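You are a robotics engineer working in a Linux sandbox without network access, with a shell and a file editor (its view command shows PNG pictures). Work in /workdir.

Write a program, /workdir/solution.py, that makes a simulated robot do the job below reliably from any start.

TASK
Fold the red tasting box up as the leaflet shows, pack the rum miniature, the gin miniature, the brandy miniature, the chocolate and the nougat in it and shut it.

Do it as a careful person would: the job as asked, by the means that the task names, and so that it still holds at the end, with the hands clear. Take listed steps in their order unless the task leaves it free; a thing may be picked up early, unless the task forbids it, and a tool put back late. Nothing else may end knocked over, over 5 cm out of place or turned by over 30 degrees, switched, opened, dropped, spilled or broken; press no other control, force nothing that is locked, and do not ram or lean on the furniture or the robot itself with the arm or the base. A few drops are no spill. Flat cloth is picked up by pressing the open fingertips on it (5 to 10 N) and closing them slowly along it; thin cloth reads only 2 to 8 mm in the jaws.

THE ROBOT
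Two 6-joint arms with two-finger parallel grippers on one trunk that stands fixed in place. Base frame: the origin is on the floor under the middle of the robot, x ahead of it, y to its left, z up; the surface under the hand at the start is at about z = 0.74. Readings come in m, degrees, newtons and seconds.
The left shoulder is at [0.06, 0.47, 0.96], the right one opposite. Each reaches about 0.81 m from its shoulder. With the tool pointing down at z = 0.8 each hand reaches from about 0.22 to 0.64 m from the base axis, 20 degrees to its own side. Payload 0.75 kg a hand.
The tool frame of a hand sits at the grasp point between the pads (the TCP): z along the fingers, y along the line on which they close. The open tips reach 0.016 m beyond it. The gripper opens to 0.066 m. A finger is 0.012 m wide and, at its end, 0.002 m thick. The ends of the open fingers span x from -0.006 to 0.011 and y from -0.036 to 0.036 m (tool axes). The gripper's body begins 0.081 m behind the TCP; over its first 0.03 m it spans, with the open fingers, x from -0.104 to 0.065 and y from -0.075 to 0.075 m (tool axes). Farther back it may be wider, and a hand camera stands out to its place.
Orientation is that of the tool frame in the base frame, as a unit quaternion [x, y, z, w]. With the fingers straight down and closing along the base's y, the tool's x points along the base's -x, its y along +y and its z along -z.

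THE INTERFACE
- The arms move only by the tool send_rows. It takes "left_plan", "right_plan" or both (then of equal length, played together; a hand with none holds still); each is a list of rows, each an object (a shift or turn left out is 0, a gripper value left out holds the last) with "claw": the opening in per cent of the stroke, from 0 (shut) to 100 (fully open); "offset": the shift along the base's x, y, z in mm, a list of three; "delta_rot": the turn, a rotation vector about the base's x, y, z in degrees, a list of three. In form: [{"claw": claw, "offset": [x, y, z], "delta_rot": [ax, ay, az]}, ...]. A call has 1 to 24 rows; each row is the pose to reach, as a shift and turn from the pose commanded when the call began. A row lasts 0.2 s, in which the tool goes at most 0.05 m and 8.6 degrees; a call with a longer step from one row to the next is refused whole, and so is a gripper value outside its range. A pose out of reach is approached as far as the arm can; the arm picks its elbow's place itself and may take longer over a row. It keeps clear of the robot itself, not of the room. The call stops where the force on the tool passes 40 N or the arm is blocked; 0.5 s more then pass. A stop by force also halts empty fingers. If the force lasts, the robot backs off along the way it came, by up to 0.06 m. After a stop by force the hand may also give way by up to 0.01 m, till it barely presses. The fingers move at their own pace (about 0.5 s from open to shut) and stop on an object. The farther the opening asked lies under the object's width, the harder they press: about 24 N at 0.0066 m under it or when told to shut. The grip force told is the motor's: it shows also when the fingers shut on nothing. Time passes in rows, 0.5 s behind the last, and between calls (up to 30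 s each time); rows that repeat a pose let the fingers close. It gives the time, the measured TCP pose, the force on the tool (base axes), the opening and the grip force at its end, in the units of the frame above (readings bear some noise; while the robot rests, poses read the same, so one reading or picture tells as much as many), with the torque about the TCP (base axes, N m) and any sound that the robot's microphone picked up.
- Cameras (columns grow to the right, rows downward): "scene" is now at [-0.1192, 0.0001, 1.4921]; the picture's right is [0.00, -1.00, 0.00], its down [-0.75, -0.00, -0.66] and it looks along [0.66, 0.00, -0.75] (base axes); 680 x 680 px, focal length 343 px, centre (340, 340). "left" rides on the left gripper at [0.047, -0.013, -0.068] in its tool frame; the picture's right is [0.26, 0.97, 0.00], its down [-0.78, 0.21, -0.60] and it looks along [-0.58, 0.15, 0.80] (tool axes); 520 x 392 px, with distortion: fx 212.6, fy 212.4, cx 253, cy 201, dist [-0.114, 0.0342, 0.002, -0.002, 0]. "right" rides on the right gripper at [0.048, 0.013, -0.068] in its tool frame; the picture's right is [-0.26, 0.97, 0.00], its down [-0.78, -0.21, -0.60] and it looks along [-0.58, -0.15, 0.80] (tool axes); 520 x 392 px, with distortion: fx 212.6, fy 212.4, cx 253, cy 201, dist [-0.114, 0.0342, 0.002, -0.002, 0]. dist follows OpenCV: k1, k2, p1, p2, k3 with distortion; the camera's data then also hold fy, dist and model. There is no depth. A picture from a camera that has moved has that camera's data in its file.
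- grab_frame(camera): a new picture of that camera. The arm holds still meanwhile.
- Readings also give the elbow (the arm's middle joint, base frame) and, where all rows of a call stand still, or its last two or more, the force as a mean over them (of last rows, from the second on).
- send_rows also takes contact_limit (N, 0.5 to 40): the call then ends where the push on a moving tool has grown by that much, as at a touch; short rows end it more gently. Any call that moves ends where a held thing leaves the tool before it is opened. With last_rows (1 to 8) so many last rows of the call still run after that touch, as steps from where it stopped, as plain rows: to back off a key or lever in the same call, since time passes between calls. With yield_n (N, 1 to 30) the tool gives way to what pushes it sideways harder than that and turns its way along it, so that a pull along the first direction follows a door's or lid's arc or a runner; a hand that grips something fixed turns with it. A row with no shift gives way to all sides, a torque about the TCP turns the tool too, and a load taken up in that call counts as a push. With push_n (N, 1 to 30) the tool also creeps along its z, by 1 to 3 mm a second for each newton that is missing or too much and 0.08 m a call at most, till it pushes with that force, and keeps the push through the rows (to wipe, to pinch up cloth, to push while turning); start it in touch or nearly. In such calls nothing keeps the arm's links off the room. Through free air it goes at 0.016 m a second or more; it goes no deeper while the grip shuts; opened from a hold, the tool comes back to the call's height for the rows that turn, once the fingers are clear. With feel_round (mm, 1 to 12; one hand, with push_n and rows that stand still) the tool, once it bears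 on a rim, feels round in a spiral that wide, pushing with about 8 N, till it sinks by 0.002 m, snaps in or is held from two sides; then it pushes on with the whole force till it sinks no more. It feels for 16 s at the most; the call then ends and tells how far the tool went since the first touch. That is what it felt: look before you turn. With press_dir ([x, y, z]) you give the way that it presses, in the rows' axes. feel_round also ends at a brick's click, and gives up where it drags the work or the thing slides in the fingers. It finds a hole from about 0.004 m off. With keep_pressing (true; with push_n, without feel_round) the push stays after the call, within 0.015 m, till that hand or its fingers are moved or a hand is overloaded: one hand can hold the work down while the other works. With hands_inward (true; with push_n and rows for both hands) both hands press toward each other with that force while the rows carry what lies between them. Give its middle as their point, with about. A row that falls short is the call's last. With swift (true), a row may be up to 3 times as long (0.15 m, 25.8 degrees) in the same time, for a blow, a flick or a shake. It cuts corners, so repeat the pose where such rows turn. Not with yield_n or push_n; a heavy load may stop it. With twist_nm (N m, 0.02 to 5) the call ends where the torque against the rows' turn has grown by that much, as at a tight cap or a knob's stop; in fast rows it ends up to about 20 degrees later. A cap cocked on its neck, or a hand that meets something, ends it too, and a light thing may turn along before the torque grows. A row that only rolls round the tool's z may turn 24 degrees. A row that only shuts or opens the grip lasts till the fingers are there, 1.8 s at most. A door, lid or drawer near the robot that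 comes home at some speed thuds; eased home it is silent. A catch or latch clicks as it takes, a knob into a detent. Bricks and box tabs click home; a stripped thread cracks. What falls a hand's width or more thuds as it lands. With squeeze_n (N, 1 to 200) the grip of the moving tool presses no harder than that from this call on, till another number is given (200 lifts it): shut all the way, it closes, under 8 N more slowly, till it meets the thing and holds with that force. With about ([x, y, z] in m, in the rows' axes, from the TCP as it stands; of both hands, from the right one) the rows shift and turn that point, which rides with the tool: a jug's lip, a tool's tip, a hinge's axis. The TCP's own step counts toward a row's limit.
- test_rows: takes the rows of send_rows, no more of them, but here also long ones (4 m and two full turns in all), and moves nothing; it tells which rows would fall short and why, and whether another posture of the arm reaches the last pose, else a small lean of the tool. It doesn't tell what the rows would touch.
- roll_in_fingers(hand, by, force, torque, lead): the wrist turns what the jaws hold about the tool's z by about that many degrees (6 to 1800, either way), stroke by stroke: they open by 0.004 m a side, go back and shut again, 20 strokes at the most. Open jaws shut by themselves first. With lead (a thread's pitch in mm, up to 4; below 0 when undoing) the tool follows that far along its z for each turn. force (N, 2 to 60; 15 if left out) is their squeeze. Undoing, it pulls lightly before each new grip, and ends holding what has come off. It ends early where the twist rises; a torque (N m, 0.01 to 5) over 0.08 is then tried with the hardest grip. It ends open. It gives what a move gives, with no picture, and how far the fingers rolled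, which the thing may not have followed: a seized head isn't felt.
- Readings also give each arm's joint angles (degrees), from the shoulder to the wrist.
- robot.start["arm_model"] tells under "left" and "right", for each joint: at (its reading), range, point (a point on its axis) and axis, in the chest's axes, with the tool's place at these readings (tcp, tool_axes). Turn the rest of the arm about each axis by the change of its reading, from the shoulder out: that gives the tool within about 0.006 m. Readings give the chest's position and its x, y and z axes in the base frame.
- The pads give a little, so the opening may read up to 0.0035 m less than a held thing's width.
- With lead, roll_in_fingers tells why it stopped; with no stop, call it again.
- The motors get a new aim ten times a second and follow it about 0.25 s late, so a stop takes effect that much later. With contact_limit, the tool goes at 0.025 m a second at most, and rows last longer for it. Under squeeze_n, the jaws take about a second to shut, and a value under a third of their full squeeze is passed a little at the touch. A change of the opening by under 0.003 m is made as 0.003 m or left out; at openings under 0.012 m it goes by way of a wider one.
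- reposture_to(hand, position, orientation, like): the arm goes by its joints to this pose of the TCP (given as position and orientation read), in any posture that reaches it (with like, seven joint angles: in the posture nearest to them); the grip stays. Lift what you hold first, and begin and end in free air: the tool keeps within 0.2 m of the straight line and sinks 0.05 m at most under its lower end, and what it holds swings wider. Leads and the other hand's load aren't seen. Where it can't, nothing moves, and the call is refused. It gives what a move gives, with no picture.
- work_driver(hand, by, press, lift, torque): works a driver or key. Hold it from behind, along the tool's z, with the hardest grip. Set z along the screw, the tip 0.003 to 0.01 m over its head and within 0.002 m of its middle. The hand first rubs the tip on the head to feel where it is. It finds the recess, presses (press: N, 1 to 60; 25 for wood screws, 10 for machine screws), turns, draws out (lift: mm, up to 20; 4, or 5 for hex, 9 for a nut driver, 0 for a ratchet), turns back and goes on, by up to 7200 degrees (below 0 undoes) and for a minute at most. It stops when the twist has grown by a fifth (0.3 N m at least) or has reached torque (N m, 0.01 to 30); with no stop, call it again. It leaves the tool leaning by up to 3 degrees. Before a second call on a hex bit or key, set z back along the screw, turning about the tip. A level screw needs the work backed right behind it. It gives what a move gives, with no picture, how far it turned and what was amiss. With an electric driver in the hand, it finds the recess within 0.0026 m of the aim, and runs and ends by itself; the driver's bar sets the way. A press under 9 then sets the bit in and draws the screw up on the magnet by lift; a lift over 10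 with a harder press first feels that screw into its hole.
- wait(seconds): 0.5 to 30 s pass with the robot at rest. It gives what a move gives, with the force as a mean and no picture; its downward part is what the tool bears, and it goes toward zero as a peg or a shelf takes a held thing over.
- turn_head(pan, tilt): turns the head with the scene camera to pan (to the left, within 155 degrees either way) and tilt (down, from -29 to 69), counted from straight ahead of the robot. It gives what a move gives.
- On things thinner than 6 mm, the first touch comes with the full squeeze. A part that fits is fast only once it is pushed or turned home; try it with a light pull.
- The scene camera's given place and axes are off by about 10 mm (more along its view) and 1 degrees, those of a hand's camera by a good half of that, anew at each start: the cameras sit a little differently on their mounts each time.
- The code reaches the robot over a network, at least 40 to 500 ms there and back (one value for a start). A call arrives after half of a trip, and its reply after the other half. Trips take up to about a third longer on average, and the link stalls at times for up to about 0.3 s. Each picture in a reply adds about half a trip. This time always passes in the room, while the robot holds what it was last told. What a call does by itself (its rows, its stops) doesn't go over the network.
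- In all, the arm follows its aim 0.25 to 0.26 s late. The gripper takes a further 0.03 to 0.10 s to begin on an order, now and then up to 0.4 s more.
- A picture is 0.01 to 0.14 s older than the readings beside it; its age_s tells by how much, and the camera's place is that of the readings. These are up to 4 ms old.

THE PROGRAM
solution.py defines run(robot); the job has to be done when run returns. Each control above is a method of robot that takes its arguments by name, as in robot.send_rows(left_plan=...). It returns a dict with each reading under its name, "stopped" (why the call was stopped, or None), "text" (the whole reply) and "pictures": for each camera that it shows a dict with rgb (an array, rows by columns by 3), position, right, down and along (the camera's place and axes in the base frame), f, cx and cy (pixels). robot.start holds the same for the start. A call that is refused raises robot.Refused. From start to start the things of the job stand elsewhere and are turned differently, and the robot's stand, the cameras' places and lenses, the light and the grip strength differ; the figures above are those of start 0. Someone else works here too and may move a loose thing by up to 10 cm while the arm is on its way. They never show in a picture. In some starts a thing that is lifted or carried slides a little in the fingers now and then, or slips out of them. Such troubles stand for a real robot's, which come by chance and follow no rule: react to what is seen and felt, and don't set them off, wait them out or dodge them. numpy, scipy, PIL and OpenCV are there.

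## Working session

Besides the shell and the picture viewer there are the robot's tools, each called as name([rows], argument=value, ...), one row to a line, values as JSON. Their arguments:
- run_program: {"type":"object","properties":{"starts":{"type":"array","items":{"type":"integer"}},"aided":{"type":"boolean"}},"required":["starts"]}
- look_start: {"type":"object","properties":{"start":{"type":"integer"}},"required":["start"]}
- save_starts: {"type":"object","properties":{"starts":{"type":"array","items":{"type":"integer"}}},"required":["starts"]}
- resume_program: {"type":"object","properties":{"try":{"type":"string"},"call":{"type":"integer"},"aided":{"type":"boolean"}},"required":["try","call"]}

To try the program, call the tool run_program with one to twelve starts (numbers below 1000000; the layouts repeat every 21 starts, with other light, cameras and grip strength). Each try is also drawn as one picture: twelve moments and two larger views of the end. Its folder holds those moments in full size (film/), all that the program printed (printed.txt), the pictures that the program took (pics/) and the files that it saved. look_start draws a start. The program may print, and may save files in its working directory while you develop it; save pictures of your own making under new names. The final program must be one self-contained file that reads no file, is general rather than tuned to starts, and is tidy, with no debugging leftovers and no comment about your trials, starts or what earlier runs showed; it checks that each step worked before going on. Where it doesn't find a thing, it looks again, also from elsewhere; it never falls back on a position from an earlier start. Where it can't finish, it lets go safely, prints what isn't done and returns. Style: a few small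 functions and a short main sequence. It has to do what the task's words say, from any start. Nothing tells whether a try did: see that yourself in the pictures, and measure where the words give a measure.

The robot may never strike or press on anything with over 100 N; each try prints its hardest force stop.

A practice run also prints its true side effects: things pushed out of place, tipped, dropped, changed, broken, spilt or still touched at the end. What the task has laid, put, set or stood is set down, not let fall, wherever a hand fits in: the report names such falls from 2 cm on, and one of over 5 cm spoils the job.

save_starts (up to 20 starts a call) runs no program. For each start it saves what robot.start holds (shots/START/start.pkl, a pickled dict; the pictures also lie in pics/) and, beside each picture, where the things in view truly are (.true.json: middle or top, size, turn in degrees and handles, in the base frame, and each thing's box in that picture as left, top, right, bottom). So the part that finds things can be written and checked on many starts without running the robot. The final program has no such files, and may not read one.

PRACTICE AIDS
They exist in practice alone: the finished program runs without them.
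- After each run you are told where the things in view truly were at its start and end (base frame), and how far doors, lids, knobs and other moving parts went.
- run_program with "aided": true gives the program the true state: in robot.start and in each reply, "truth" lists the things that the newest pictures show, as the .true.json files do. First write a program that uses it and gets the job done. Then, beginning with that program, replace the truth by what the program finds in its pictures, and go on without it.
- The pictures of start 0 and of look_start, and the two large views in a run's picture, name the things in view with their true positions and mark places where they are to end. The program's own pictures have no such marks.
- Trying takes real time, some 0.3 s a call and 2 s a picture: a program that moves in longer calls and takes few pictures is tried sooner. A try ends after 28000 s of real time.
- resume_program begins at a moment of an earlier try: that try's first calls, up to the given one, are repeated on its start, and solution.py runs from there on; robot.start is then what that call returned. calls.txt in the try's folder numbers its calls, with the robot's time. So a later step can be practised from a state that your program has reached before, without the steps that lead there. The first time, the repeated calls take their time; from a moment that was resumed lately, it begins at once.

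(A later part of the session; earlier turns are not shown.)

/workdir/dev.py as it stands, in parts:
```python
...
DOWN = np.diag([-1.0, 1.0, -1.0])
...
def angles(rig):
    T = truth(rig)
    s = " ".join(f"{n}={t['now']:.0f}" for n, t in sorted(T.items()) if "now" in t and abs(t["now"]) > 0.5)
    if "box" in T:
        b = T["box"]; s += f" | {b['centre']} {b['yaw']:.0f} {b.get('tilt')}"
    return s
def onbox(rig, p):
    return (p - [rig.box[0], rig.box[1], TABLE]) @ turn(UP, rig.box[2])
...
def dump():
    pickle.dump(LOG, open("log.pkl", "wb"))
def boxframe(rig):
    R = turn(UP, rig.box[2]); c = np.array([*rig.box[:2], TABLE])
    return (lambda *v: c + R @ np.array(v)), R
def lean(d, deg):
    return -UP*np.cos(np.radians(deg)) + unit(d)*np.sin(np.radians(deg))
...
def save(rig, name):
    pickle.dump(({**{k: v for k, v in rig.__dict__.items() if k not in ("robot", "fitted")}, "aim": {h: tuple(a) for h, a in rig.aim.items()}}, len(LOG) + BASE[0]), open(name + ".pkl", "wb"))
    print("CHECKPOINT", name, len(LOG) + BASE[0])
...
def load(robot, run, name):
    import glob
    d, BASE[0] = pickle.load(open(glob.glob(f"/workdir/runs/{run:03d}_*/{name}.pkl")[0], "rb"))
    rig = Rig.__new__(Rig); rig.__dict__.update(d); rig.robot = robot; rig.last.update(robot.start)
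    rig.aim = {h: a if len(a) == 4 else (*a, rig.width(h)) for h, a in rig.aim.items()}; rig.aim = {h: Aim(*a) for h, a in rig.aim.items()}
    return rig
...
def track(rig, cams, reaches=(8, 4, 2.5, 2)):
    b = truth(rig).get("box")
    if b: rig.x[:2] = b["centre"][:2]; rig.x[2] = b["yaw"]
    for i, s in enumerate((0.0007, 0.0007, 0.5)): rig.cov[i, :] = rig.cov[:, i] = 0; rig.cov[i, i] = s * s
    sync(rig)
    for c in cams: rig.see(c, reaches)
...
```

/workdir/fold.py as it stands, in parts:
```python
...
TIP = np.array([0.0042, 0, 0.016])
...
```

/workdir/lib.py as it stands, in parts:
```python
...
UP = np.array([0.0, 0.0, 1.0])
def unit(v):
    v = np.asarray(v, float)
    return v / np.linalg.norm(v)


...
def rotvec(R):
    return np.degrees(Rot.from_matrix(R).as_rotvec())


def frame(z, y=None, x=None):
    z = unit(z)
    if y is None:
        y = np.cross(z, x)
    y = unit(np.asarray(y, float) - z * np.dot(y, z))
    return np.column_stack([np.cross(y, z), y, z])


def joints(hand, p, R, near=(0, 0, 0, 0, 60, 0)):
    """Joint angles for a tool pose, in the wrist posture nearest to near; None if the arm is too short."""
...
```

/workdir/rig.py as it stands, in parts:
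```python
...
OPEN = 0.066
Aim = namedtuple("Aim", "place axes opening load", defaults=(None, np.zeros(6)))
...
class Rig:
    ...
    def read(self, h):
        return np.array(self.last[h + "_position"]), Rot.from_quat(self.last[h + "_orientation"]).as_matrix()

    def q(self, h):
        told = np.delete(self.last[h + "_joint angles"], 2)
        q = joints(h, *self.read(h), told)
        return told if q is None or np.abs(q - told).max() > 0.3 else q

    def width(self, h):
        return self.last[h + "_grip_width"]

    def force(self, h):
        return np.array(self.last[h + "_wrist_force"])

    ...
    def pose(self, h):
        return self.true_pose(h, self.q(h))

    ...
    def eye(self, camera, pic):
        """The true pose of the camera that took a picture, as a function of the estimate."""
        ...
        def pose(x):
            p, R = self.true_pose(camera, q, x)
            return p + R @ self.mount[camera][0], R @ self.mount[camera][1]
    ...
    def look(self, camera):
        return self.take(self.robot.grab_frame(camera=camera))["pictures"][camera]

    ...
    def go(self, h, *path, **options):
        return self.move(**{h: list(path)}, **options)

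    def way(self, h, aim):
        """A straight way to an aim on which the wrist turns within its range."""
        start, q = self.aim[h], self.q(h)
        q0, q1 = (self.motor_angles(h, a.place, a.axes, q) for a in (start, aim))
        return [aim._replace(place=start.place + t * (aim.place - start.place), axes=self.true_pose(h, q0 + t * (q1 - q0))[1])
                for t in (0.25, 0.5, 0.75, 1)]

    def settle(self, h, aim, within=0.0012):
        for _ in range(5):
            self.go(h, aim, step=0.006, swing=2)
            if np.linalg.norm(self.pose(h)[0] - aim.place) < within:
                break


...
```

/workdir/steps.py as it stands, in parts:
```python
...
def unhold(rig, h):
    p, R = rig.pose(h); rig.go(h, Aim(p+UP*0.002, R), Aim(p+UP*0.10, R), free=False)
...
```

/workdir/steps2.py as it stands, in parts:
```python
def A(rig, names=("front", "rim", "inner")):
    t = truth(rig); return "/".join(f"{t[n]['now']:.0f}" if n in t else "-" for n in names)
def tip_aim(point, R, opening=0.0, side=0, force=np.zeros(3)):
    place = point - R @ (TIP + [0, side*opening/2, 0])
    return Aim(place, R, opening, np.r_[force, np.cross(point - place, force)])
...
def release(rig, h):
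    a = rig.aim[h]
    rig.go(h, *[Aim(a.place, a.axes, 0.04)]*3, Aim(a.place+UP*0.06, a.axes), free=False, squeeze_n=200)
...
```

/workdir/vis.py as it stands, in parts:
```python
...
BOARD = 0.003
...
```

resume_program(try="038_start8", call=211, aided=true)

```text
start 8: the program ran to its end; ended at 508 s after 33 calls; force stops 0; side effects: none; picture: runs/041_start8/film.png
truly, at the start (base frame, m): red tasting box middle [0.461, -0.058, 0.741], turned 7.0 degrees; rum miniature middle [0.403, -0.472, 0.75], turned -166.0 degrees; red tasting box inside top [0.46, -0.056, 0.743], turned 7.0 degrees; gin miniature middle [0.594, -0.274, 0.75], turned -63.0 degrees; brandy miniature middle [0.32, -0.268, 0.75], turned 177.0 degrees; chocolate middle [0.566, 0.335, 0.749], turned 4.0 degrees; nougat middle [0.46, 0.41, 0.749], turned 108.0 degrees; red tasting box left front ear middle [0.348, -0.175, 0.741], turned to -0.0 degrees (shut 90.0, open 0.0); red tasting box left back ear middle [0.324, 0.026, 0.741], turned to 0.0 degrees (shut 90.0, open 0.0); red tasting box left lid wing middle [0.322, 0.126, 0.741], turned to 0.0 degrees (shut 90.0, open 0.0); red tasting box inner wall middle [0.479, -0.212, 0.741], turned to -0.0 degrees (shut 90.0, open 0.0); red tasting box wall top middle [0.476, -0.185, 0.741], turned to -0.0 degrees (shut 90.0, open 0.0); red tasting box back wall middle [0.449, 0.042, 0.741], turned to -0.0 degrees (shut 90.0, open 0.0); red tasting box lid middle [0.437, 0.137, 0.741], turned to 0.0 degrees (shut 90.0, open 0.0); red tasting box front wall middle [0.473, -0.158, 0.741], turned to -0.0 degrees (shut 90.0, open 0.0); red tasting box left side middle [0.336, -0.073, 0.741], turned to 0.0 degrees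 (shut 90.0, open 0.0)
truly, at the end (base frame, m): red tasting box middle [0.364, 0.022, 0.742], turned 1.0 degrees; rum miniature middle [0.403, -0.472, 0.75], turned -166.0 degrees; red tasting box inside top [0.364, 0.023, 0.743], turned 1.0 degrees; gin miniature middle [0.594, -0.274, 0.75], turned -63.0 degrees; brandy miniature middle [0.287, -0.292, 0.75], turned -122.0 degrees; nougat middle [0.46, 0.41, 0.749], turned 108.0 degrees; red tasting box inner wall middle [0.365, -0.064, 0.797], turned to 70.2 degrees (shut 90.0, open 0.0); red tasting box wall top middle [0.365, -0.085, 0.783], turned to 31.2 degrees (shut 90.0, open 0.0); red tasting box front wall middle [0.365, -0.07, 0.761], turned to 52.0 degrees (shut 90.0, open 0.0); red tasting box left front ear middle [0.288, -0.056, 0.77], turned to 84.2 degrees (shut 90.0, open 0.0); red tasting box back wall middle [0.362, 0.122, 0.742], turned to 0.0 degrees (shut 90.0, open 0.0); red tasting box right side middle [0.469, 0.023, 0.765], turned to 81.8 degrees (shut 90.0, open 0.0); red tasting box left back ear middle [0.284, 0.096, 0.769], turned to 84.4 degrees (shut 90.0, open 0.0); red tasting box left side middle [0.259, 0.02, 0.765], turned to 81.1 degrees (shut 90.0, open 0.0); red tasting box right back ear middle [0.441, 0.098, 0.769], turned to 85.4 degrees (shut 90.0, open 0.0); red tasting box lid middle [0.361, 0.218, 0.742], turned to -0.0 degrees (shut 90.0, open 0.0)
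truly, parts that move: red tasting box left front ear turns from 90 (shut) to 0 (open) degrees: -0 at the start, -0 to 97.3 on the way, 84.2 at the end; red tasting box left back ear turns from 90 (shut) to 0 (open) degrees: 0 at the start, 0 to 84.5 on the way, 84.4 at the end; red tasting box left lid wing turns from 90 (shut) to 0 (open) degrees: 0 at the start, 0 to 0 on the way, 0 at the end; red tasting box inner wall turns from 90 (shut) to 0 (open) degrees: -0 at the start, -0 to 123 on the way, 70.2 at the end; red tasting box wall top turns from 90 (shut) to 0 (open) degrees: -0 at the start, -0 to 59.9 on the way, 31.2 at the end; red tasting box back wall turns from 90 (shut) to 0 (open) degrees: -0 at the start, -0 to 2.6 on the way, 0 at the end; red tasting box lid turns from 90 (shut) to 0 (open) degrees: 0 at the start, 0 to 0 on the way, -0 at the end; red tasting box front wall turns from 90 (shut) to 0 (open) degrees: -0 at the start, -0 to 91.7 on the way, 52 at the end
[-30.  48.] [-70.   4.] [-2.8 -2.3  1.7] g0 0/4/29 84/83/82/-  [0.358, 0.024, 0.741] 1 0
[-6. 97.] [-39.  47.] [ 0.9 -5.  -2.9] g1 45/9/38 84/83/82/-  [0.359, 0.024, 0.741] 1 0
[ 30. 105.] [-4. 56.] [-3.2 -5.5  5.7] g0 86/6/30 89/89/81/-  [0.359, 0.024, 0.741] 1 0
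[-62.  20.] [-62.  20.] [-3.  -2.2  3.3] g22 47/4/29 84/84/81/-  [0.359, 0.023, 0.741] 1 0
CHECKPOINT e 225
[-14.  36.] [-14.  36.] [-2.2 -4.3  1.1] g22 74/4/29 86/86/80/-  [0.359, 0.023, 0.741] 1 0
[ 7. 77.] [-10.  39.] [-0.4 -2.4 -3.4] g0 86/5/30 89/89/80/-  [0.359, 0.023, 0.741] 1 0
[21. 72.] [-2. 37.] [-1.7 -1.4 -1.3] g0 91/9/41 91/91/80/-  [0.359, 0.023, 0.741] 1 0
[29. 53.] [-4. 31.] [-4.4 -5.5 12. ] g2 92/18/76 98/97/80/-  [0.359, 0.023, 0.741] 1 0
CHECKPOINT f 229
[32. 49.] [-1. 39.] [-10.3 -13.5  26.3] g0 92/17/81 98/97/80/-  [0.359, 0.023, 0.741] 1 0
[24. 28.] [-1. 25.] [-6.  -6.5 19.8] g13 89/27/114 90/90/85/85  [0.359, 0.024, 0.741] 1 0
[20. 25.] [-1. 24.] [-6.7 -7.  17.5] g22 90/33/117 90/90/86/86  [0.359, 0.024, 0.741] 1 0
[12. 20.] [-1. 20.] [-6.1 -5.2 13.1] g12 90/46/123 90/90/87/87  [0.36, 0.025, 0.741] 1 0
[ 9. 19.] [ 1. 19.] [-1.4 -1.7 10.1] g27 91/56/122 90/90/88/88  [0.361, 0.026, 0.742] 1 0
CHECKPOINT g 236
[10. 17.] [ 1. 17.] [-4.  -3.4 32.8] g27 90/59/120 90/90/88/88  [0.361, 0.026, 0.742] 1 0
back=3 fore+=87 fore-=87 front=70 hind+=86 hind-=84 inner=79 rim=33 side+=85 side-=85 | [0.364, 0.017, 0.758] 1 7
CHECKPOINT c 244
```

```bash
cd /workdir
cat > e28.py <<'EOF'
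def tested(rig, h, aims):
    p0, R0 = rig.cmd[h]
    r = rig.robot.test_rows(**{h+"_plan": [dict(offset=((a.place-p0)*1000).tolist(), delta_rot=rotvec(a.axes@R0.T).tolist(), claw=0) for a in aims]})
    return r["text"]
def run(robot):
    rig = load(robot, 41, "g"); track(rig, []); h, g = "right", "left"
    B, RB = boxframe(rig); X, Y = RB[:,0], RB[:,1]
    good = []
    for x, l, sx, sgn in ((-0.08, 55, 0, -1), (-0.08, 55, 0, 1), (-0.08, 65, 0, -1), (-0.085, 65, 0.15, 1), (-0.085, 65, 0.15, -1), (0.08, 65, -0.2, 1), (0.08, 65, -0.2, -1), (-0.085, 72, 0.15, -1)):
        R = frame(lean(-Y + sx*X, l), x=sgn*X); p = B(x, -0.0765+0.005, 0.0545)
        aims = [tip_aim(p+0.06*Y+0.03*UP, R), tip_aim(p+0.01*UP, R), tip_aim(p-0.03*UP, R)]
        t = tested(rig, g, aims); print(x, l, sx, sgn, t[:200].replace("\n", " "))
        if "short" not in t and "meet" not in t: good.append((R, p))
    if not good: return
    R, p = good[0]
    def tell(): print(np.round(onbox(rig, rig.pose(g)[0] + rig.pose(g)[1]@TIP)*1000 + [0,76.5,-1.5]), rig.force(g), rig.force(h), f"w{rig.width(h)*1000:.1f}", A(rig), A(rig, ["fore+", "fore-", "side+", "side-"]), angles(rig).split("|")[-1])
    rig.go(g, *rig.way(g, tip_aim(p+0.06*Y+0.03*UP, R))); rig.settle(g, tip_aim(p+0.006*UP, R)); tell()
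    a = rig.aim[h]; rig.go(h, *[a._replace(opening=0.012)]*3, free=False); tell()
    for f in (10, 17, 24, 30):
        ok = rig.go(g, tip_aim(p, R, 0, 0, -f*UP), free=False); tell()
        if not ok: break
    rig.look("scene"); rig.look("left")
    rig.go(g, tip_aim(p+0.01*UP, R), tip_aim(p+0.06*Y+0.03*UP, R), free=False); tell()
    release(rig, "right"); print(angles(rig)); track(rig, ["scene", "left", "right"]); save(rig, "c"); dump()
EOF
./mk steps.py steps2.py steps3.py steps4.py e28.py
```

```text
(no output)
```

resume_program(try="041_start8", call=236, aided=true)

```text
start 8: the program ran to its end; ended at 529 s after 26 calls; force stops 0; side effects: tasting box front is still touched; tasting box inner is still touched; tasting box left side is still touched; tasting box left back ear is still touched; picture: runs/042_start8/film.png
truly, at the start (base frame, m): red tasting box middle [0.461, -0.058, 0.741], turned 7.0 degrees; rum miniature middle [0.403, -0.472, 0.75], turned -166.0 degrees; red tasting box inside top [0.46, -0.056, 0.743], turned 7.0 degrees; gin miniature middle [0.594, -0.274, 0.75], turned -63.0 degrees; brandy miniature middle [0.32, -0.268, 0.75], turned 177.0 degrees; chocolate middle [0.566, 0.335, 0.749], turned 4.0 degrees; nougat middle [0.46, 0.41, 0.749], turned 108.0 degrees; red tasting box left front ear middle [0.348, -0.175, 0.741], turned to -0.0 degrees (shut 90.0, open 0.0); red tasting box left back ear middle [0.324, 0.026, 0.741], turned to 0.0 degrees (shut 90.0, open 0.0); red tasting box left lid wing middle [0.322, 0.126, 0.741], turned to 0.0 degrees (shut 90.0, open 0.0); red tasting box inner wall middle [0.479, -0.212, 0.741], turned to -0.0 degrees (shut 90.0, open 0.0); red tasting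 box wall top middle [0.476, -0.185, 0.741], turned to -0.0 degrees (shut 90.0, open 0.0); red tasting box back wall middle [0.449, 0.042, 0.741], turned to -0.0 degrees (shut 90.0, open 0.0); red tasting box lid middle [0.437, 0.137, 0.741], turned to 0.0 degrees (shut 90.0, open 0.0); red tasting box front wall middle [0.473, -0.158, 0.741], turned to -0.0 degrees (shut 90.0, open 0.0); red tasting box left side middle [0.336, -0.073, 0.741], turned to 0.0 degrees (shut 90.0, open 0.0)
truly, at the end (base frame, m): red tasting box middle [0.363, 0.01, 0.802], turned 1.0 degrees; rum miniature middle [0.403, -0.472, 0.75], turned -166.0 degrees; red tasting box inside top [0.363, 0.011, 0.804], turned 1.0 degrees; gin miniature middle [0.594, -0.274, 0.75], turned -63.0 degrees; brandy miniature middle [0.287, -0.292, 0.75], turned -122.0 degrees; chocolate middle [0.566, 0.335, 0.749], turned 4.0 degrees; nougat middle [0.46, 0.41, 0.749], turned 108.0 degrees; red tasting box inner wall middle [0.364, -0.051, 0.843], turned to 106.3 degrees (shut 90.0, open 0.0); red tasting box front wall middle [0.364, -0.07, 0.826], turned to 83.7 degrees (shut 90.0, open 0.0); red tasting box wall top middle [0.364, -0.071, 0.853], turned to 22.5 degrees (shut 90.0, open 0.0); red tasting box left side middle [0.26, 0.007, 0.825], turned to 87.4 degrees (shut 90.0, open 0.0); red tasting box left back ear middle [0.283, 0.091, 0.826], turned to 68.3 degrees (shut 90.0, open 0.0); red tasting box left front ear middle [0.291, -0.066, 0.826], turned to 89.0 degrees (shut 90.0, open 0.0); red tasting box right side middle [0.465, 0.012, 0.828], turned to 87.4 degrees (shut 90.0, open 0.0); red tasting box back wall middle [0.36, 0.11, 0.802], turned to -1.5 degrees (shut 90.0, open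 0.0); red tasting box right back ear middle [0.436, 0.087, 0.829], turned to 85.5 degrees (shut 90.0, open 0.0)
truly, parts that move: red tasting box left front ear turns from 90 (shut) to 0 (open) degrees: -0 at the start, -0 to 97.3 on the way, 89 at the end; red tasting box left back ear turns from 90 (shut) to 0 (open) degrees: 0 at the start, 0 to 85.3 on the way, 68.3 at the end; red tasting box left lid wing turns from 90 (shut) to 0 (open) degrees: 0 at the start, 0 to 0 on the way, 0 at the end; red tasting box inner wall turns from 90 (shut) to 0 (open) degrees: -0 at the start, -0 to 123 on the way, 106.3 at the end; red tasting box wall top turns from 90 (shut) to 0 (open) degrees: -0 at the start, -0 to 59.7 on the way, 22.5 at the end; red tasting box back wall turns from 90 (shut) to 0 (open) degrees: -0 at the start, -1.5 to -0 on the way, -1.5 at the end; red tasting box lid turns from 90 (shut) to 0 (open) degrees: 0 at the start, 0 to 0 on the way, -0 at the end; red tasting box front wall turns from 90 (shut) to 0 (open) degrees: -0 at the start, -0 to 91.7 on the way, 83.7 at the end
-0.08 55 0 -1 every row is in reach
-0.08 55 0 1 left hand would fall short: row 3 (row 3: the arm would meet the robot's body; short by 0.009 m and 0.0 degrees; no clear posture reaches the last pose from here; it does with the tool turned by [15.0
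-0.08 65 0 -1 every row is in reach
-0.085 65 0.15 1 left hand would fall short: row 3 (row 3: the arm would meet the robot's body; short by 0.037 m and 0.0 degrees; no clear posture reaches the last pose from here; it does with the tool turned by [30.0
-0.085 65 0.15 -1 every row is in reach
0.08 65 -0.2 1 every row is in reach
0.08 65 -0.2 -1 every row is in reach
-0.085 72 0.15 -1 every row is in reach
STOP None ['left hand out of reach, approached as far as the arm can: row 10 (row 10: joint 6 at its end (1 is at the shoulder); short by 0.005 m and 3.0 degrees)']
STOP None ['left hand out of reach, approached as far as the arm can: row 5 (row 5: joint 6 at its end (1 is at the shoulder); short by 0.005 m and 2.0 degrees)']
STOP None ['left hand out of reach, approached as far as the arm can: row 4 (row 4: joint 6 at its end (1 is at the shoulder); short by 0.005 m and 2.0 degrees)']
STOP None ["left hand out of reach, approached as far as the arm can: row 2 (row 2: the arm can't take that pose from this posture; short by 0.004 m and 2.0 degrees)"]
[-67.   8.  49.] [ 0.6  4.1 -2.3] [-3.5 -5.1 10.7] w8.3 90/60/120 90/90/88/88  [0.362, 0.027, 0.742] 1 0
[-74.   5.  49.] [-2.1  1.3 -0.8] [-0.9  1.1  4.3] w10.9 90/56/120 90/90/88/88  [0.362, 0.024, 0.742] 2 0
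[-77.   6.  42.] [ 0.2 -0.6  0.6] [-2.1 -1.6  5.5] w10.6 90/56/120 90/90/88/88  [0.362, 0.023, 0.742] 2 0
[-81.  11.  33.] [ 1.1 -1.6  3.6] [-1.1 -1.1  4.2] w10.6 90/57/120 90/90/88/88  [0.362, 0.023, 0.741] 2 0
[-80.  11.  32.] [ 2.9 -3.4 11.1] [ 0.  -0.2  4.7] w10.6 90/57/120 90/90/88/88  [0.362, 0.024, 0.741] 2 0
[-80.  12.  32.] [ 2.3 -4.  16.7] [-1.4 -0.9  3.7] w10.6 90/57/120 90/90/88/88  [0.362, 0.024, 0.742] 2 0
[-79.  62.  89.] [ 2.2 -3.3 -3. ] [-0.8 -0.1  3.6] w10.2 90/57/120 90/90/88/88  [0.361, 0.024, 0.741] 2 0
back=-2 fore+=89 fore-=89 front=84 hind+=86 inner=106 rim=23 side+=87 side-=87 | [0.363, 0.01, 0.802] 1 1
CHECKPOINT c 254
```

```bash
cd /workdir && cat > /tmp/k.py <<'EOF'
exec(open('lib.py').read())
def lean(d, deg): return -UP*np.cos(np.radians(deg)) + unit(d)*np.sin(np.radians(deg))
X,Y=np.eye(3)[:2]
for x, l, sx, sgn in ((-0.08, 55, 0, -1), (-0.08, 55, 0, 1),(-0.08, 45, -0.2, 1),(-0.08, 45, -0.2, -1), (0.08, 65, -0.2, 1), (0.08, 65, -0.2, -1),(0.08, 45, 0, -1),(0.08, 45, 0, 1),(0.08, 55, 0, -1),(0.08, 55, 0, 1)):
    R = frame(lean(-Y + sx*X, l), x=sgn*X); p=np.array([0.362+x,-0.046,0.81])
    print(x,l,sx,sgn,np.round(joints('left',p,R)))
EOF
python3 /tmp/k.py; python3 -c "
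import pickle;L=pickle.load(open('/workdir/runs/042_start8/log.pkl','rb'))
for r,c in L:
    if 'left_joint angles' in r: print(r['left_joint angles'])" | head -6
```

```text
-0.08 55 0 -1 [ 58.  38. 104. 114.  28. -46.]
-0.08 55 0 1 [ 58.  38. 104. -66. -28. -46.]
-0.08 45 -0.2 1 [  57.   39.   95. -109.  -32.   -5.]
-0.08 45 -0.2 -1 [57. 39. 95. 71. 32. -5.]
0.08 65 -0.2 1 [ 39.  59.  65. -98. -54. -20.]
0.08 65 -0.2 -1 [ 39.  59.  65.  82.  54. -20.]
0.08 45 0 -1 [44. 52. 67. 53. 39.  8.]
0.08 45 0 1 [  44.   52.   67. -127.  -39.    8.]
0.08 55 0 -1 [ 43.  52.  73.  76.  38. -14.]
0.08 55 0 1 [  43.   52.   73. -104.  -38.  -14.]
[60.2, 16.7, 0.0, 121.4, -61.9, 13.1, 174.1]
[59.9, 20.2, 0.0, 120.9, -70.9, 7.2, 176.1]
[58.7, 23.3, 0.0, 118.9, -73.1, 2.4, 173.8]
[57.9, 25.9, 0.0, 117.4, -74.3, 0.2, 172.6]
[56.2, 39.6, 0.0, 104.1, -67.1, -29.2, 130.8]
[56.3, 39.6, 0.0, 104.0, -67.6, -28.9, 131.9]
```

```bash
cd /workdir && python3 - <<'EOF'
s=open('e28.py').read()
a=s.index("    good = []"); b=s.index("    def tell")
s=s[:a]+"""    rig.go(g, *rig.way(g, Aim(np.array([0.36, 0.17, 0.9]), DOWN, 0.0)))
    R = frame(lean(-Y, 55), x=-X); p = B(-0.08, -0.0765+0.004, 0.0545); print(rig.q(g))
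"""+s[b:]
s=s.replace("rig.settle(g, tip_aim(p+0.006*UP, R)); tell()","rig.settle(g, tip_aim(p+0.02*UP, R)); rig.settle(g, tip_aim(p+0.006*UP, R)); tell(); print(rig.q(g))")
s=s.replace('''release(rig, "right"); print''','''rig.go(h, *[a._replace(opening=OPEN)]*3, free=False); tell(); rig.go(h, Aim(a.place+0.07*UP, a.axes), free=False); print''')
open('e28.py','w').write(s)
EOF
./mk steps.py steps2.py steps3.py steps4.py e28.py
```

```text
(no output)
```

resume_program(try="041_start8", call=236, aided=true)

```text
start 8: the program ran to its end; ended at 534 s after 25 calls; force stops 0; side effects: none; picture: runs/043_start8/film.png
truly, at the start (base frame, m): red tasting box middle [0.461, -0.058, 0.741], turned 7.0 degrees; rum miniature middle [0.403, -0.472, 0.75], turned -166.0 degrees; red tasting box inside top [0.46, -0.056, 0.743], turned 7.0 degrees; gin miniature middle [0.594, -0.274, 0.75], turned -63.0 degrees; brandy miniature middle [0.32, -0.268, 0.75], turned 177.0 degrees; chocolate middle [0.566, 0.335, 0.749], turned 4.0 degrees; nougat middle [0.46, 0.41, 0.749], turned 108.0 degrees; red tasting box left front ear middle [0.348, -0.175, 0.741], turned to -0.0 degrees (shut 90.0, open 0.0); red tasting box left back ear middle [0.324, 0.026, 0.741], turned to 0.0 degrees (shut 90.0, open 0.0); red tasting box left lid wing middle [0.322, 0.126, 0.741], turned to 0.0 degrees (shut 90.0, open 0.0); red tasting box inner wall middle [0.479, -0.212, 0.741], turned to -0.0 degrees (shut 90.0, open 0.0); red tasting box wall top middle [0.476, -0.185, 0.741], turned to -0.0 degrees (shut 90.0, open 0.0); red tasting box back wall middle [0.449, 0.042, 0.741], turned to -0.0 degrees (shut 90.0, open 0.0); red tasting box lid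 middle [0.437, 0.137, 0.741], turned to 0.0 degrees (shut 90.0, open 0.0); red tasting box front wall middle [0.473, -0.158, 0.741], turned to -0.0 degrees (shut 90.0, open 0.0); red tasting box left side middle [0.336, -0.073, 0.741], turned to 0.0 degrees (shut 90.0, open 0.0)
truly, at the end (base frame, m): red tasting box middle [0.361, 0.022, 0.742], turned 1.0 degrees; rum miniature middle [0.403, -0.472, 0.75], turned -166.0 degrees; red tasting box inside top [0.361, 0.024, 0.743], turned 1.0 degrees; gin miniature middle [0.594, -0.274, 0.75], turned -63.0 degrees; brandy miniature middle [0.287, -0.292, 0.75], turned -122.0 degrees; chocolate middle [0.566, 0.335, 0.749], turned 4.0 degrees; nougat middle [0.46, 0.41, 0.749], turned 108.0 degrees; red tasting box inner wall middle [0.362, -0.063, 0.796], turned to 70.3 degrees (shut 90.0, open 0.0); red tasting box wall top middle [0.363, -0.084, 0.783], turned to 33.3 degrees (shut 90.0, open 0.0); red tasting box left side middle [0.255, 0.02, 0.765], turned to 81.0 degrees (shut 90.0, open 0.0); red tasting box front wall middle [0.362, -0.069, 0.761], turned to 52.0 degrees (shut 90.0, open 0.0); red tasting box left back ear middle [0.279, 0.104, 0.769], turned to 68.1 degrees (shut 90.0, open 0.0); red tasting box left front ear middle [0.286, -0.055, 0.77], turned to 84.1 degrees (shut 90.0, open 0.0); red tasting box right side middle [0.466, 0.025, 0.765], turned to 81.7 degrees (shut 90.0, open 0.0); red tasting box back wall middle [0.359, 0.123, 0.742], turned to -0.0 degrees (shut 90.0, open 0.0); red tasting box right back ear middle [0.437, 0.099, 0.769], turned to 85.5 degrees (shut 90.0, open 0.0)
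truly, parts that move: red tasting box left front ear turns from 90 (shut) to 0 (open) degrees: -0 at the start, -0 to 89.9 on the way, 84.1 at the end; red tasting box left back ear turns from 90 (shut) to 0 (open) degrees: 0 at the start, 0 to 84.5 on the way, 68.1 at the end; red tasting box left lid wing turns from 90 (shut) to 0 (open) degrees: 0 at the start, 0 to 0 on the way, 0 at the end; red tasting box inner wall turns from 90 (shut) to 0 (open) degrees: -0 at the start, -0 to 122.5 on the way, 70.3 at the end; red tasting box wall top turns from 90 (shut) to 0 (open) degrees: -0 at the start, -0 to 59.7 on the way, 33.3 at the end; red tasting box back wall turns from 90 (shut) to 0 (open) degrees: -0 at the start, -0 to -0 on the way, -0 at the end; red tasting box lid turns from 90 (shut) to 0 (open) degrees: 0 at the start, 0 to 0 on the way, -0 at the end; red tasting box front wall turns from 90 (shut) to 0 (open) degrees: -0 at the start, -0 to 90.6 on the way, 52 at the end
[45.274  20.1654 95.5199 -0.1967 65.284  42.8371]
[-81.   3.  59.] [-0.7  2.5  1.5] [-4.4 -3.9 11.5] w8.3 90/60/120 -/-/88/88  [0.362, 0.027, 0.742] 1 0
[ 57.9348  38.0252 104.6503 112.0801  29.7769 -47.2688]
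[-81.   3.  59.] [-1.1  1.9  0.1] [-1.1 -0.2  5.5] w11.6 90/55/120 -/-/88/88  [0.361, 0.023, 0.741] 1 0
[-85.  10.  40.] [-0.9 -0.3  1. ] [-1.6 -0.6  5.6] w11.6 90/55/120 -/-/88/88  [0.361, 0.023, 0.741] 1 0
[-85.  12.  34.] [ 1.  -2.4  7.2] [-1.3 -0.4  4.9] w11.2 90/55/120 -/-/88/88  [0.362, 0.023, 0.741] 1 0
[-84.  12.  34.] [ 1.1 -3.  13.8] [-0.2 -1.   5.4] w11.6 90/56/120 -/-/88/88  [0.362, 0.023, 0.741] 1 0
[-84.  13.  34.] [ 1.  -5.3 18.5] [-2.   0.6  5.7] w11.2 90/56/120 -/-/88/88  [0.361, 0.023, 0.741] 1 0
[-78.  65.  85.] [ 1.8 -3.3 -3.1] [-0.5  0.7  4.8] w11.2 90/56/120 -/90/88/88  [0.36, 0.025, 0.742] 1 0
[-79.  65.  85.] [ 2.4 -4.1 -3.1] [1.1 0.3 1.9] w66.0 55/33/70 -/84/82/81  [0.361, 0.021, 0.742] 1 0
fore-=84 front=52 hind+=86 hind-=68 inner=70 rim=33 side+=82 side-=81 | [0.361, 0.022, 0.742] 1 0
CHECKPOINT c 261
```

```bash
cd /workdir && sed -i 's/p = B(-0.08, -0.0765+0.004, 0.0545)/p = B(-0.08, -0.0765-0.012, 0.053)/' e28.py && ./mk steps.py steps2.py steps3.py steps4.py e28.py
```

```text
(no output)
```

resume_program(try="041_start8", call=236, aided=true)

```text
start 8: the program ran to its end; ended at 528 s after 22 calls; force stops 0; side effects: none; picture: runs/044_start8/film.png
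truly, at the start (base frame, m): red tasting box middle [0.461, -0.058, 0.741], turned 7.0 degrees; rum miniature middle [0.403, -0.472, 0.75], turned -166.0 degrees; red tasting box inside top [0.46, -0.056, 0.743], turned 7.0 degrees; gin miniature middle [0.594, -0.274, 0.75], turned -63.0 degrees; brandy miniature middle [0.32, -0.268, 0.75], turned 177.0 degrees; chocolate middle [0.566, 0.335, 0.749], turned 4.0 degrees; nougat middle [0.46, 0.41, 0.749], turned 108.0 degrees; red tasting box left front ear middle [0.348, -0.175, 0.741], turned to -0.0 degrees (shut 90.0, open 0.0); red tasting box left back ear middle [0.324, 0.026, 0.741], turned to 0.0 degrees (shut 90.0, open 0.0); red tasting box left lid wing middle [0.322, 0.126, 0.741], turned to 0.0 degrees (shut 90.0, open 0.0); red tasting box inner wall middle [0.479, -0.212, 0.741], turned to -0.0 degrees (shut 90.0, open 0.0); red tasting box wall top middle [0.476, -0.185, 0.741], turned to -0.0 degrees (shut 90.0, open 0.0); red tasting box back wall middle [0.449, 0.042, 0.741], turned to -0.0 degrees (shut 90.0, open 0.0); red tasting box lid middle [0.437, 0.137, 0.741], turned to 0.0 degrees (shut 90.0, open 0.0); red tasting box front wall middle [0.473, -0.158, 0.741], turned to -0.0 degrees (shut 90.0, open 0.0); red tasting box left side middle [0.336, -0.073, 0.741], turned to 0.0 degrees (shut 90.0, open 0.0)
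truly, at the end (base frame, m): red tasting box middle [0.368, 0.018, 0.742], turned 1.0 degrees; rum miniature middle [0.403, -0.472, 0.75], turned -166.0 degrees; red tasting box inside top [0.368, 0.02, 0.743], turned 1.0 degrees; gin miniature middle [0.594, -0.274, 0.75], turned -63.0 degrees; brandy miniature middle [0.287, -0.292, 0.75], turned -122.0 degrees; chocolate middle [0.566, 0.335, 0.749], turned 4.0 degrees; nougat middle [0.46, 0.41, 0.749], turned 108.0 degrees; red tasting box inner wall middle [0.369, -0.067, 0.796], turned to 70.5 degrees (shut 90.0, open 0.0); red tasting box left front ear middle [0.293, -0.06, 0.77], turned to 84.2 degrees (shut 90.0, open 0.0); red tasting box wall top middle [0.37, -0.088, 0.783], turned to 33.5 degrees (shut 90.0, open 0.0); red tasting box front wall middle [0.37, -0.073, 0.761], turned to 52.0 degrees (shut 90.0, open 0.0); red tasting box left side middle [0.262, 0.016, 0.765], turned to 81.1 degrees (shut 90.0, open 0.0); red tasting box right side middle [0.473, 0.02, 0.765], turned to 81.7 degrees (shut 90.0, open 0.0); red tasting box left back ear middle [0.287, 0.092, 0.769], turned to 84.4 degrees (shut 90.0, open 0.0); red tasting box right back ear middle [0.444, 0.095, 0.769], turned to 85.5 degrees (shut 90.0, open 0.0); red tasting box back wall middle [0.366, 0.119, 0.742], turned to -0.0 degrees (shut 90.0, open 0.0)
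truly, parts that move: red tasting box left front ear turns from 90 (shut) to 0 (open) degrees: -0 at the start, -0 to 89.9 on the way, 84.2 at the end; red tasting box left back ear turns from 90 (shut) to 0 (open) degrees: 0 at the start, 0 to 84.5 on the way, 84.4 at the end; red tasting box left lid wing turns from 90 (shut) to 0 (open) degrees: 0 at the start, 0 to 0 on the way, 0 at the end; red tasting box inner wall turns from 90 (shut) to 0 (open) degrees: -0 at the start, -0 to 122.5 on the way, 70.5 at the end; red tasting box wall top turns from 90 (shut) to 0 (open) degrees: -0 at the start, -0 to 59.9 on the way, 33.5 at the end; red tasting box back wall turns from 90 (shut) to 0 (open) degrees: -0 at the start, -0.2 to -0 on the way, -0 at the end; red tasting box lid turns from 90 (shut) to 0 (open) degrees: 0 at the start, 0 to 0 on the way, -0 at the end; red tasting box front wall turns from 90 (shut) to 0 (open) degrees: -0 at the start, -0 to 90.6 on the way, 52 at the end
[45.274  20.1654 95.5199 -0.1967 65.284  42.8371]
STOP None ['left hand out of reach, approached as far as the arm can: row 1 (row 1: the arm would meet the other arm; short by 0.004 m and 0.0 degrees)']
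STOP None ['left hand out of reach, approached as far as the arm can: row 1 (row 1: the arm would meet the other arm; short by 0.02 m and 3.0 degrees)']
STOP None ['left hand out of reach, approached as far as the arm can: row 1 (row 1: the arm would meet the other arm; short by 0.02 m and 3.0 degrees)']
STOP None ['left hand out of reach, approached as far as the arm can: row 1 (row 1: the arm would meet the other arm; short by 0.019 m and 3.0 degrees)']
STOP None ['left hand out of reach, approached as far as the arm can: row 1 (row 1: the arm would meet the other arm; short by 0.02 m and 3.0 degrees)']
STOP None ['left hand out of reach, approached as far as the arm can: row 1 (row 1: the arm would meet the other arm; short by 0.019 m and 3.0 degrees)']
[-71.  -6.  65.] [-1.9 12.3 -2.2] [-3.1 -8.3 10.8] w8.3 90/60/120 -/-/88/88  [0.365, 0.023, 0.742] 1 0
[ 58.0369  38.1215 101.611  107.4328  26.9015 -40.7313]
[-73.  -8.  66.] [-1.1  8.7 -1.8] [-0.6 -2.  10.1] w11.6 90/54/121 -/-/88/88  [0.367, 0.02, 0.741] 1 0
STOP None ['left hand out of reach, approached as far as the arm can: row 1 (row 1: the arm would meet the other arm; short by 0.016 m and 3.0 degrees)']
[-73.  -8.  66.] [-1.3  8.1 -2.8] [ 0.7 -4.3  9.9] w11.6 90/54/120 -/-/88/88  [0.367, 0.02, 0.741] 1 0
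STOP None ['left hand out of reach, approached as far as the arm can: row 1 (row 1: the arm would meet the other arm; short by 0.022 m and 4.0 degrees)']
[-74.  -9.  65.] [-0.6  9.3 -3.5] [-0.5 -3.7 10.2] w11.2 90/55/120 -/90/88/88  [0.367, 0.02, 0.741] 1 0
[-75.  -9.  66.] [-2.1  8.  -2.7] [-0.4 -4.3  6.3] w66.0 52/34/70 -/84/82/81  [0.368, 0.018, 0.742] 1 0
fore-=84 front=52 hind+=86 hind-=84 inner=70 rim=34 side+=82 side-=81 | [0.368, 0.018, 0.742] 1 0
CHECKPOINT c 258
```

```bash
cd /workdir
cat > e29.py <<'EOF'
def run(robot):
    rig = load(robot, 41, "e"); track(rig, []); h, g = "right", "left"; x0 = 0.05
    def fr():
        B, RB = boxframe(rig); return B, RB[:,0], RB[:,1]
    def W(u, z, l, w=0, f=(0, 0), side=1):
        B, X, Y = fr(); R = frame(lean(Y, l), x=-X); return tip_aim(B(x0, -0.0765+u/1000, BOARD/2+z/1000), R, w/1000, side*np.sign(R[:,1]@Y), f[0]*Y+f[1]*UP)
    def H(u, z, l, w=60, f=(0, 0)): return W(u, z, l, w, f, -1)
    def F(up, low, f=(0, 0)):
        d = np.subtract(up, low); return W(*up, np.degrees(np.arctan2(d[1], d[0])), np.hypot(*d), f)
    B, X, Y = fr()
    def tell():
        p, R = rig.pose(h); t = [np.round(onbox(rig, p + R@(TIP + [0, s*np.sign(R[:,1]@Y)*rig.width(h)/2, 0]))*1000 + [0,76.5,-1.5])[1:] for s in (1, -1)]
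        print(*t, rig.force(h), f"g{rig.last[h+'_grasp_force']:.0f}", A(rig), A(rig, ["fore+", "fore-", "side+", "side-"]), angles(rig).split("|")[-1])
    rig.go(h, H(-60, 22, 55, 0))
    for part in ([H(-28, 28, 60, 0, (3, 2)), H(-12, 36, 65, 0, (6, 0)), H(-12, 36, 65, 36, (6, 0))], [F((14, 68), (-4, 38), (6, -4))], [F((19, 55), (-4, 36), (3, -14))], [F((17, 46), (-4, 34), (0, -20))]):
        rig.go(h, *part, step=0.006, free=False); tell()
    unhold(rig, g); rig.go(g, *rig.way(g, Aim(np.array([0.33, 0.14, 0.9]), DOWN, 0.0))); save(rig, "f")
    for part in ([F((17, 38), (-3, 32), (0, -20))], [F((16, 28), (-2, 26), (0, -16))], [F((13, 18), (-2, 18), (0, -10))], [F((9, 13), (-2, 13), (0, -6))]):
        ok = rig.go(h, *part, step=0.004, free=False); tell()
        if not ok: return
    a = rig.aim[h]; save(rig, "g"); track(rig, []); B, X, Y = fr()
    R = frame(lean(X-0.5*Y, 10), x=-Y); p = B(-0.08, -0.0765+0.004, 0.054)
    def tell2(): print(np.round(onbox(rig, rig.pose(g)[0] + rig.pose(g)[1]@TIP)*1000 + [0,76.5,-1.5]), rig.force(g), rig.force(h), f"w{rig.width(h)*1000:.1f}", A(rig), A(rig, ["fore+", "fore-", "side+", "side-"]), angles(rig).split("|")[-1])
    rig.go(g, *rig.way(g, tip_aim(p+0.08*Y+0.03*UP, R))); rig.settle(g, tip_aim(p+0.02*UP, R)); rig.settle(g, tip_aim(p+0.006*UP, R)); tell2(); print(rig.q(g))
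    for f in (10, 17, 24, 30):
        ok = rig.go(g, tip_aim(p, R, 0, 0, -f*UP), free=False); tell2()
        if not ok: break
    rig.look("scene"); rig.look("left")
    rig.go(g, tip_aim(p+0.01*UP, R), tip_aim(p+0.08*Y+0.03*UP, R), free=False); tell()
    rig.go(h, *[a._replace(opening=OPEN)]*3, free=False); tell(); rig.go(h, Aim(a.place+0.07*UP, a.axes), free=False); print(angles(rig)); track(rig, ["scene", "left", "right"]); save(rig, "c"); dump()
EOF
./mk steps.py steps2.py steps3.py steps4.py e29.py
cat > /tmp/k.py <<'EOF'
exec(open('lib.py').read())
def lean(d, deg): return -UP*np.cos(np.radians(deg)) + unit(d)*np.sin(np.radians(deg))
X,Y=np.eye(3)[:2]
for sg in (1,-1):
    R = frame(lean(X-0.5*Y, 10), x=sg*Y); print(sg,np.round(joints('left',np.array([0.28,-0.05,0.81]),R)))
EOF
python3 /tmp/k.py
```

```text
1 [ 69.  47.  65.  -8.  61. -17.]
-1 [ 69.  47.  65.  -8.  61. 163.]
```

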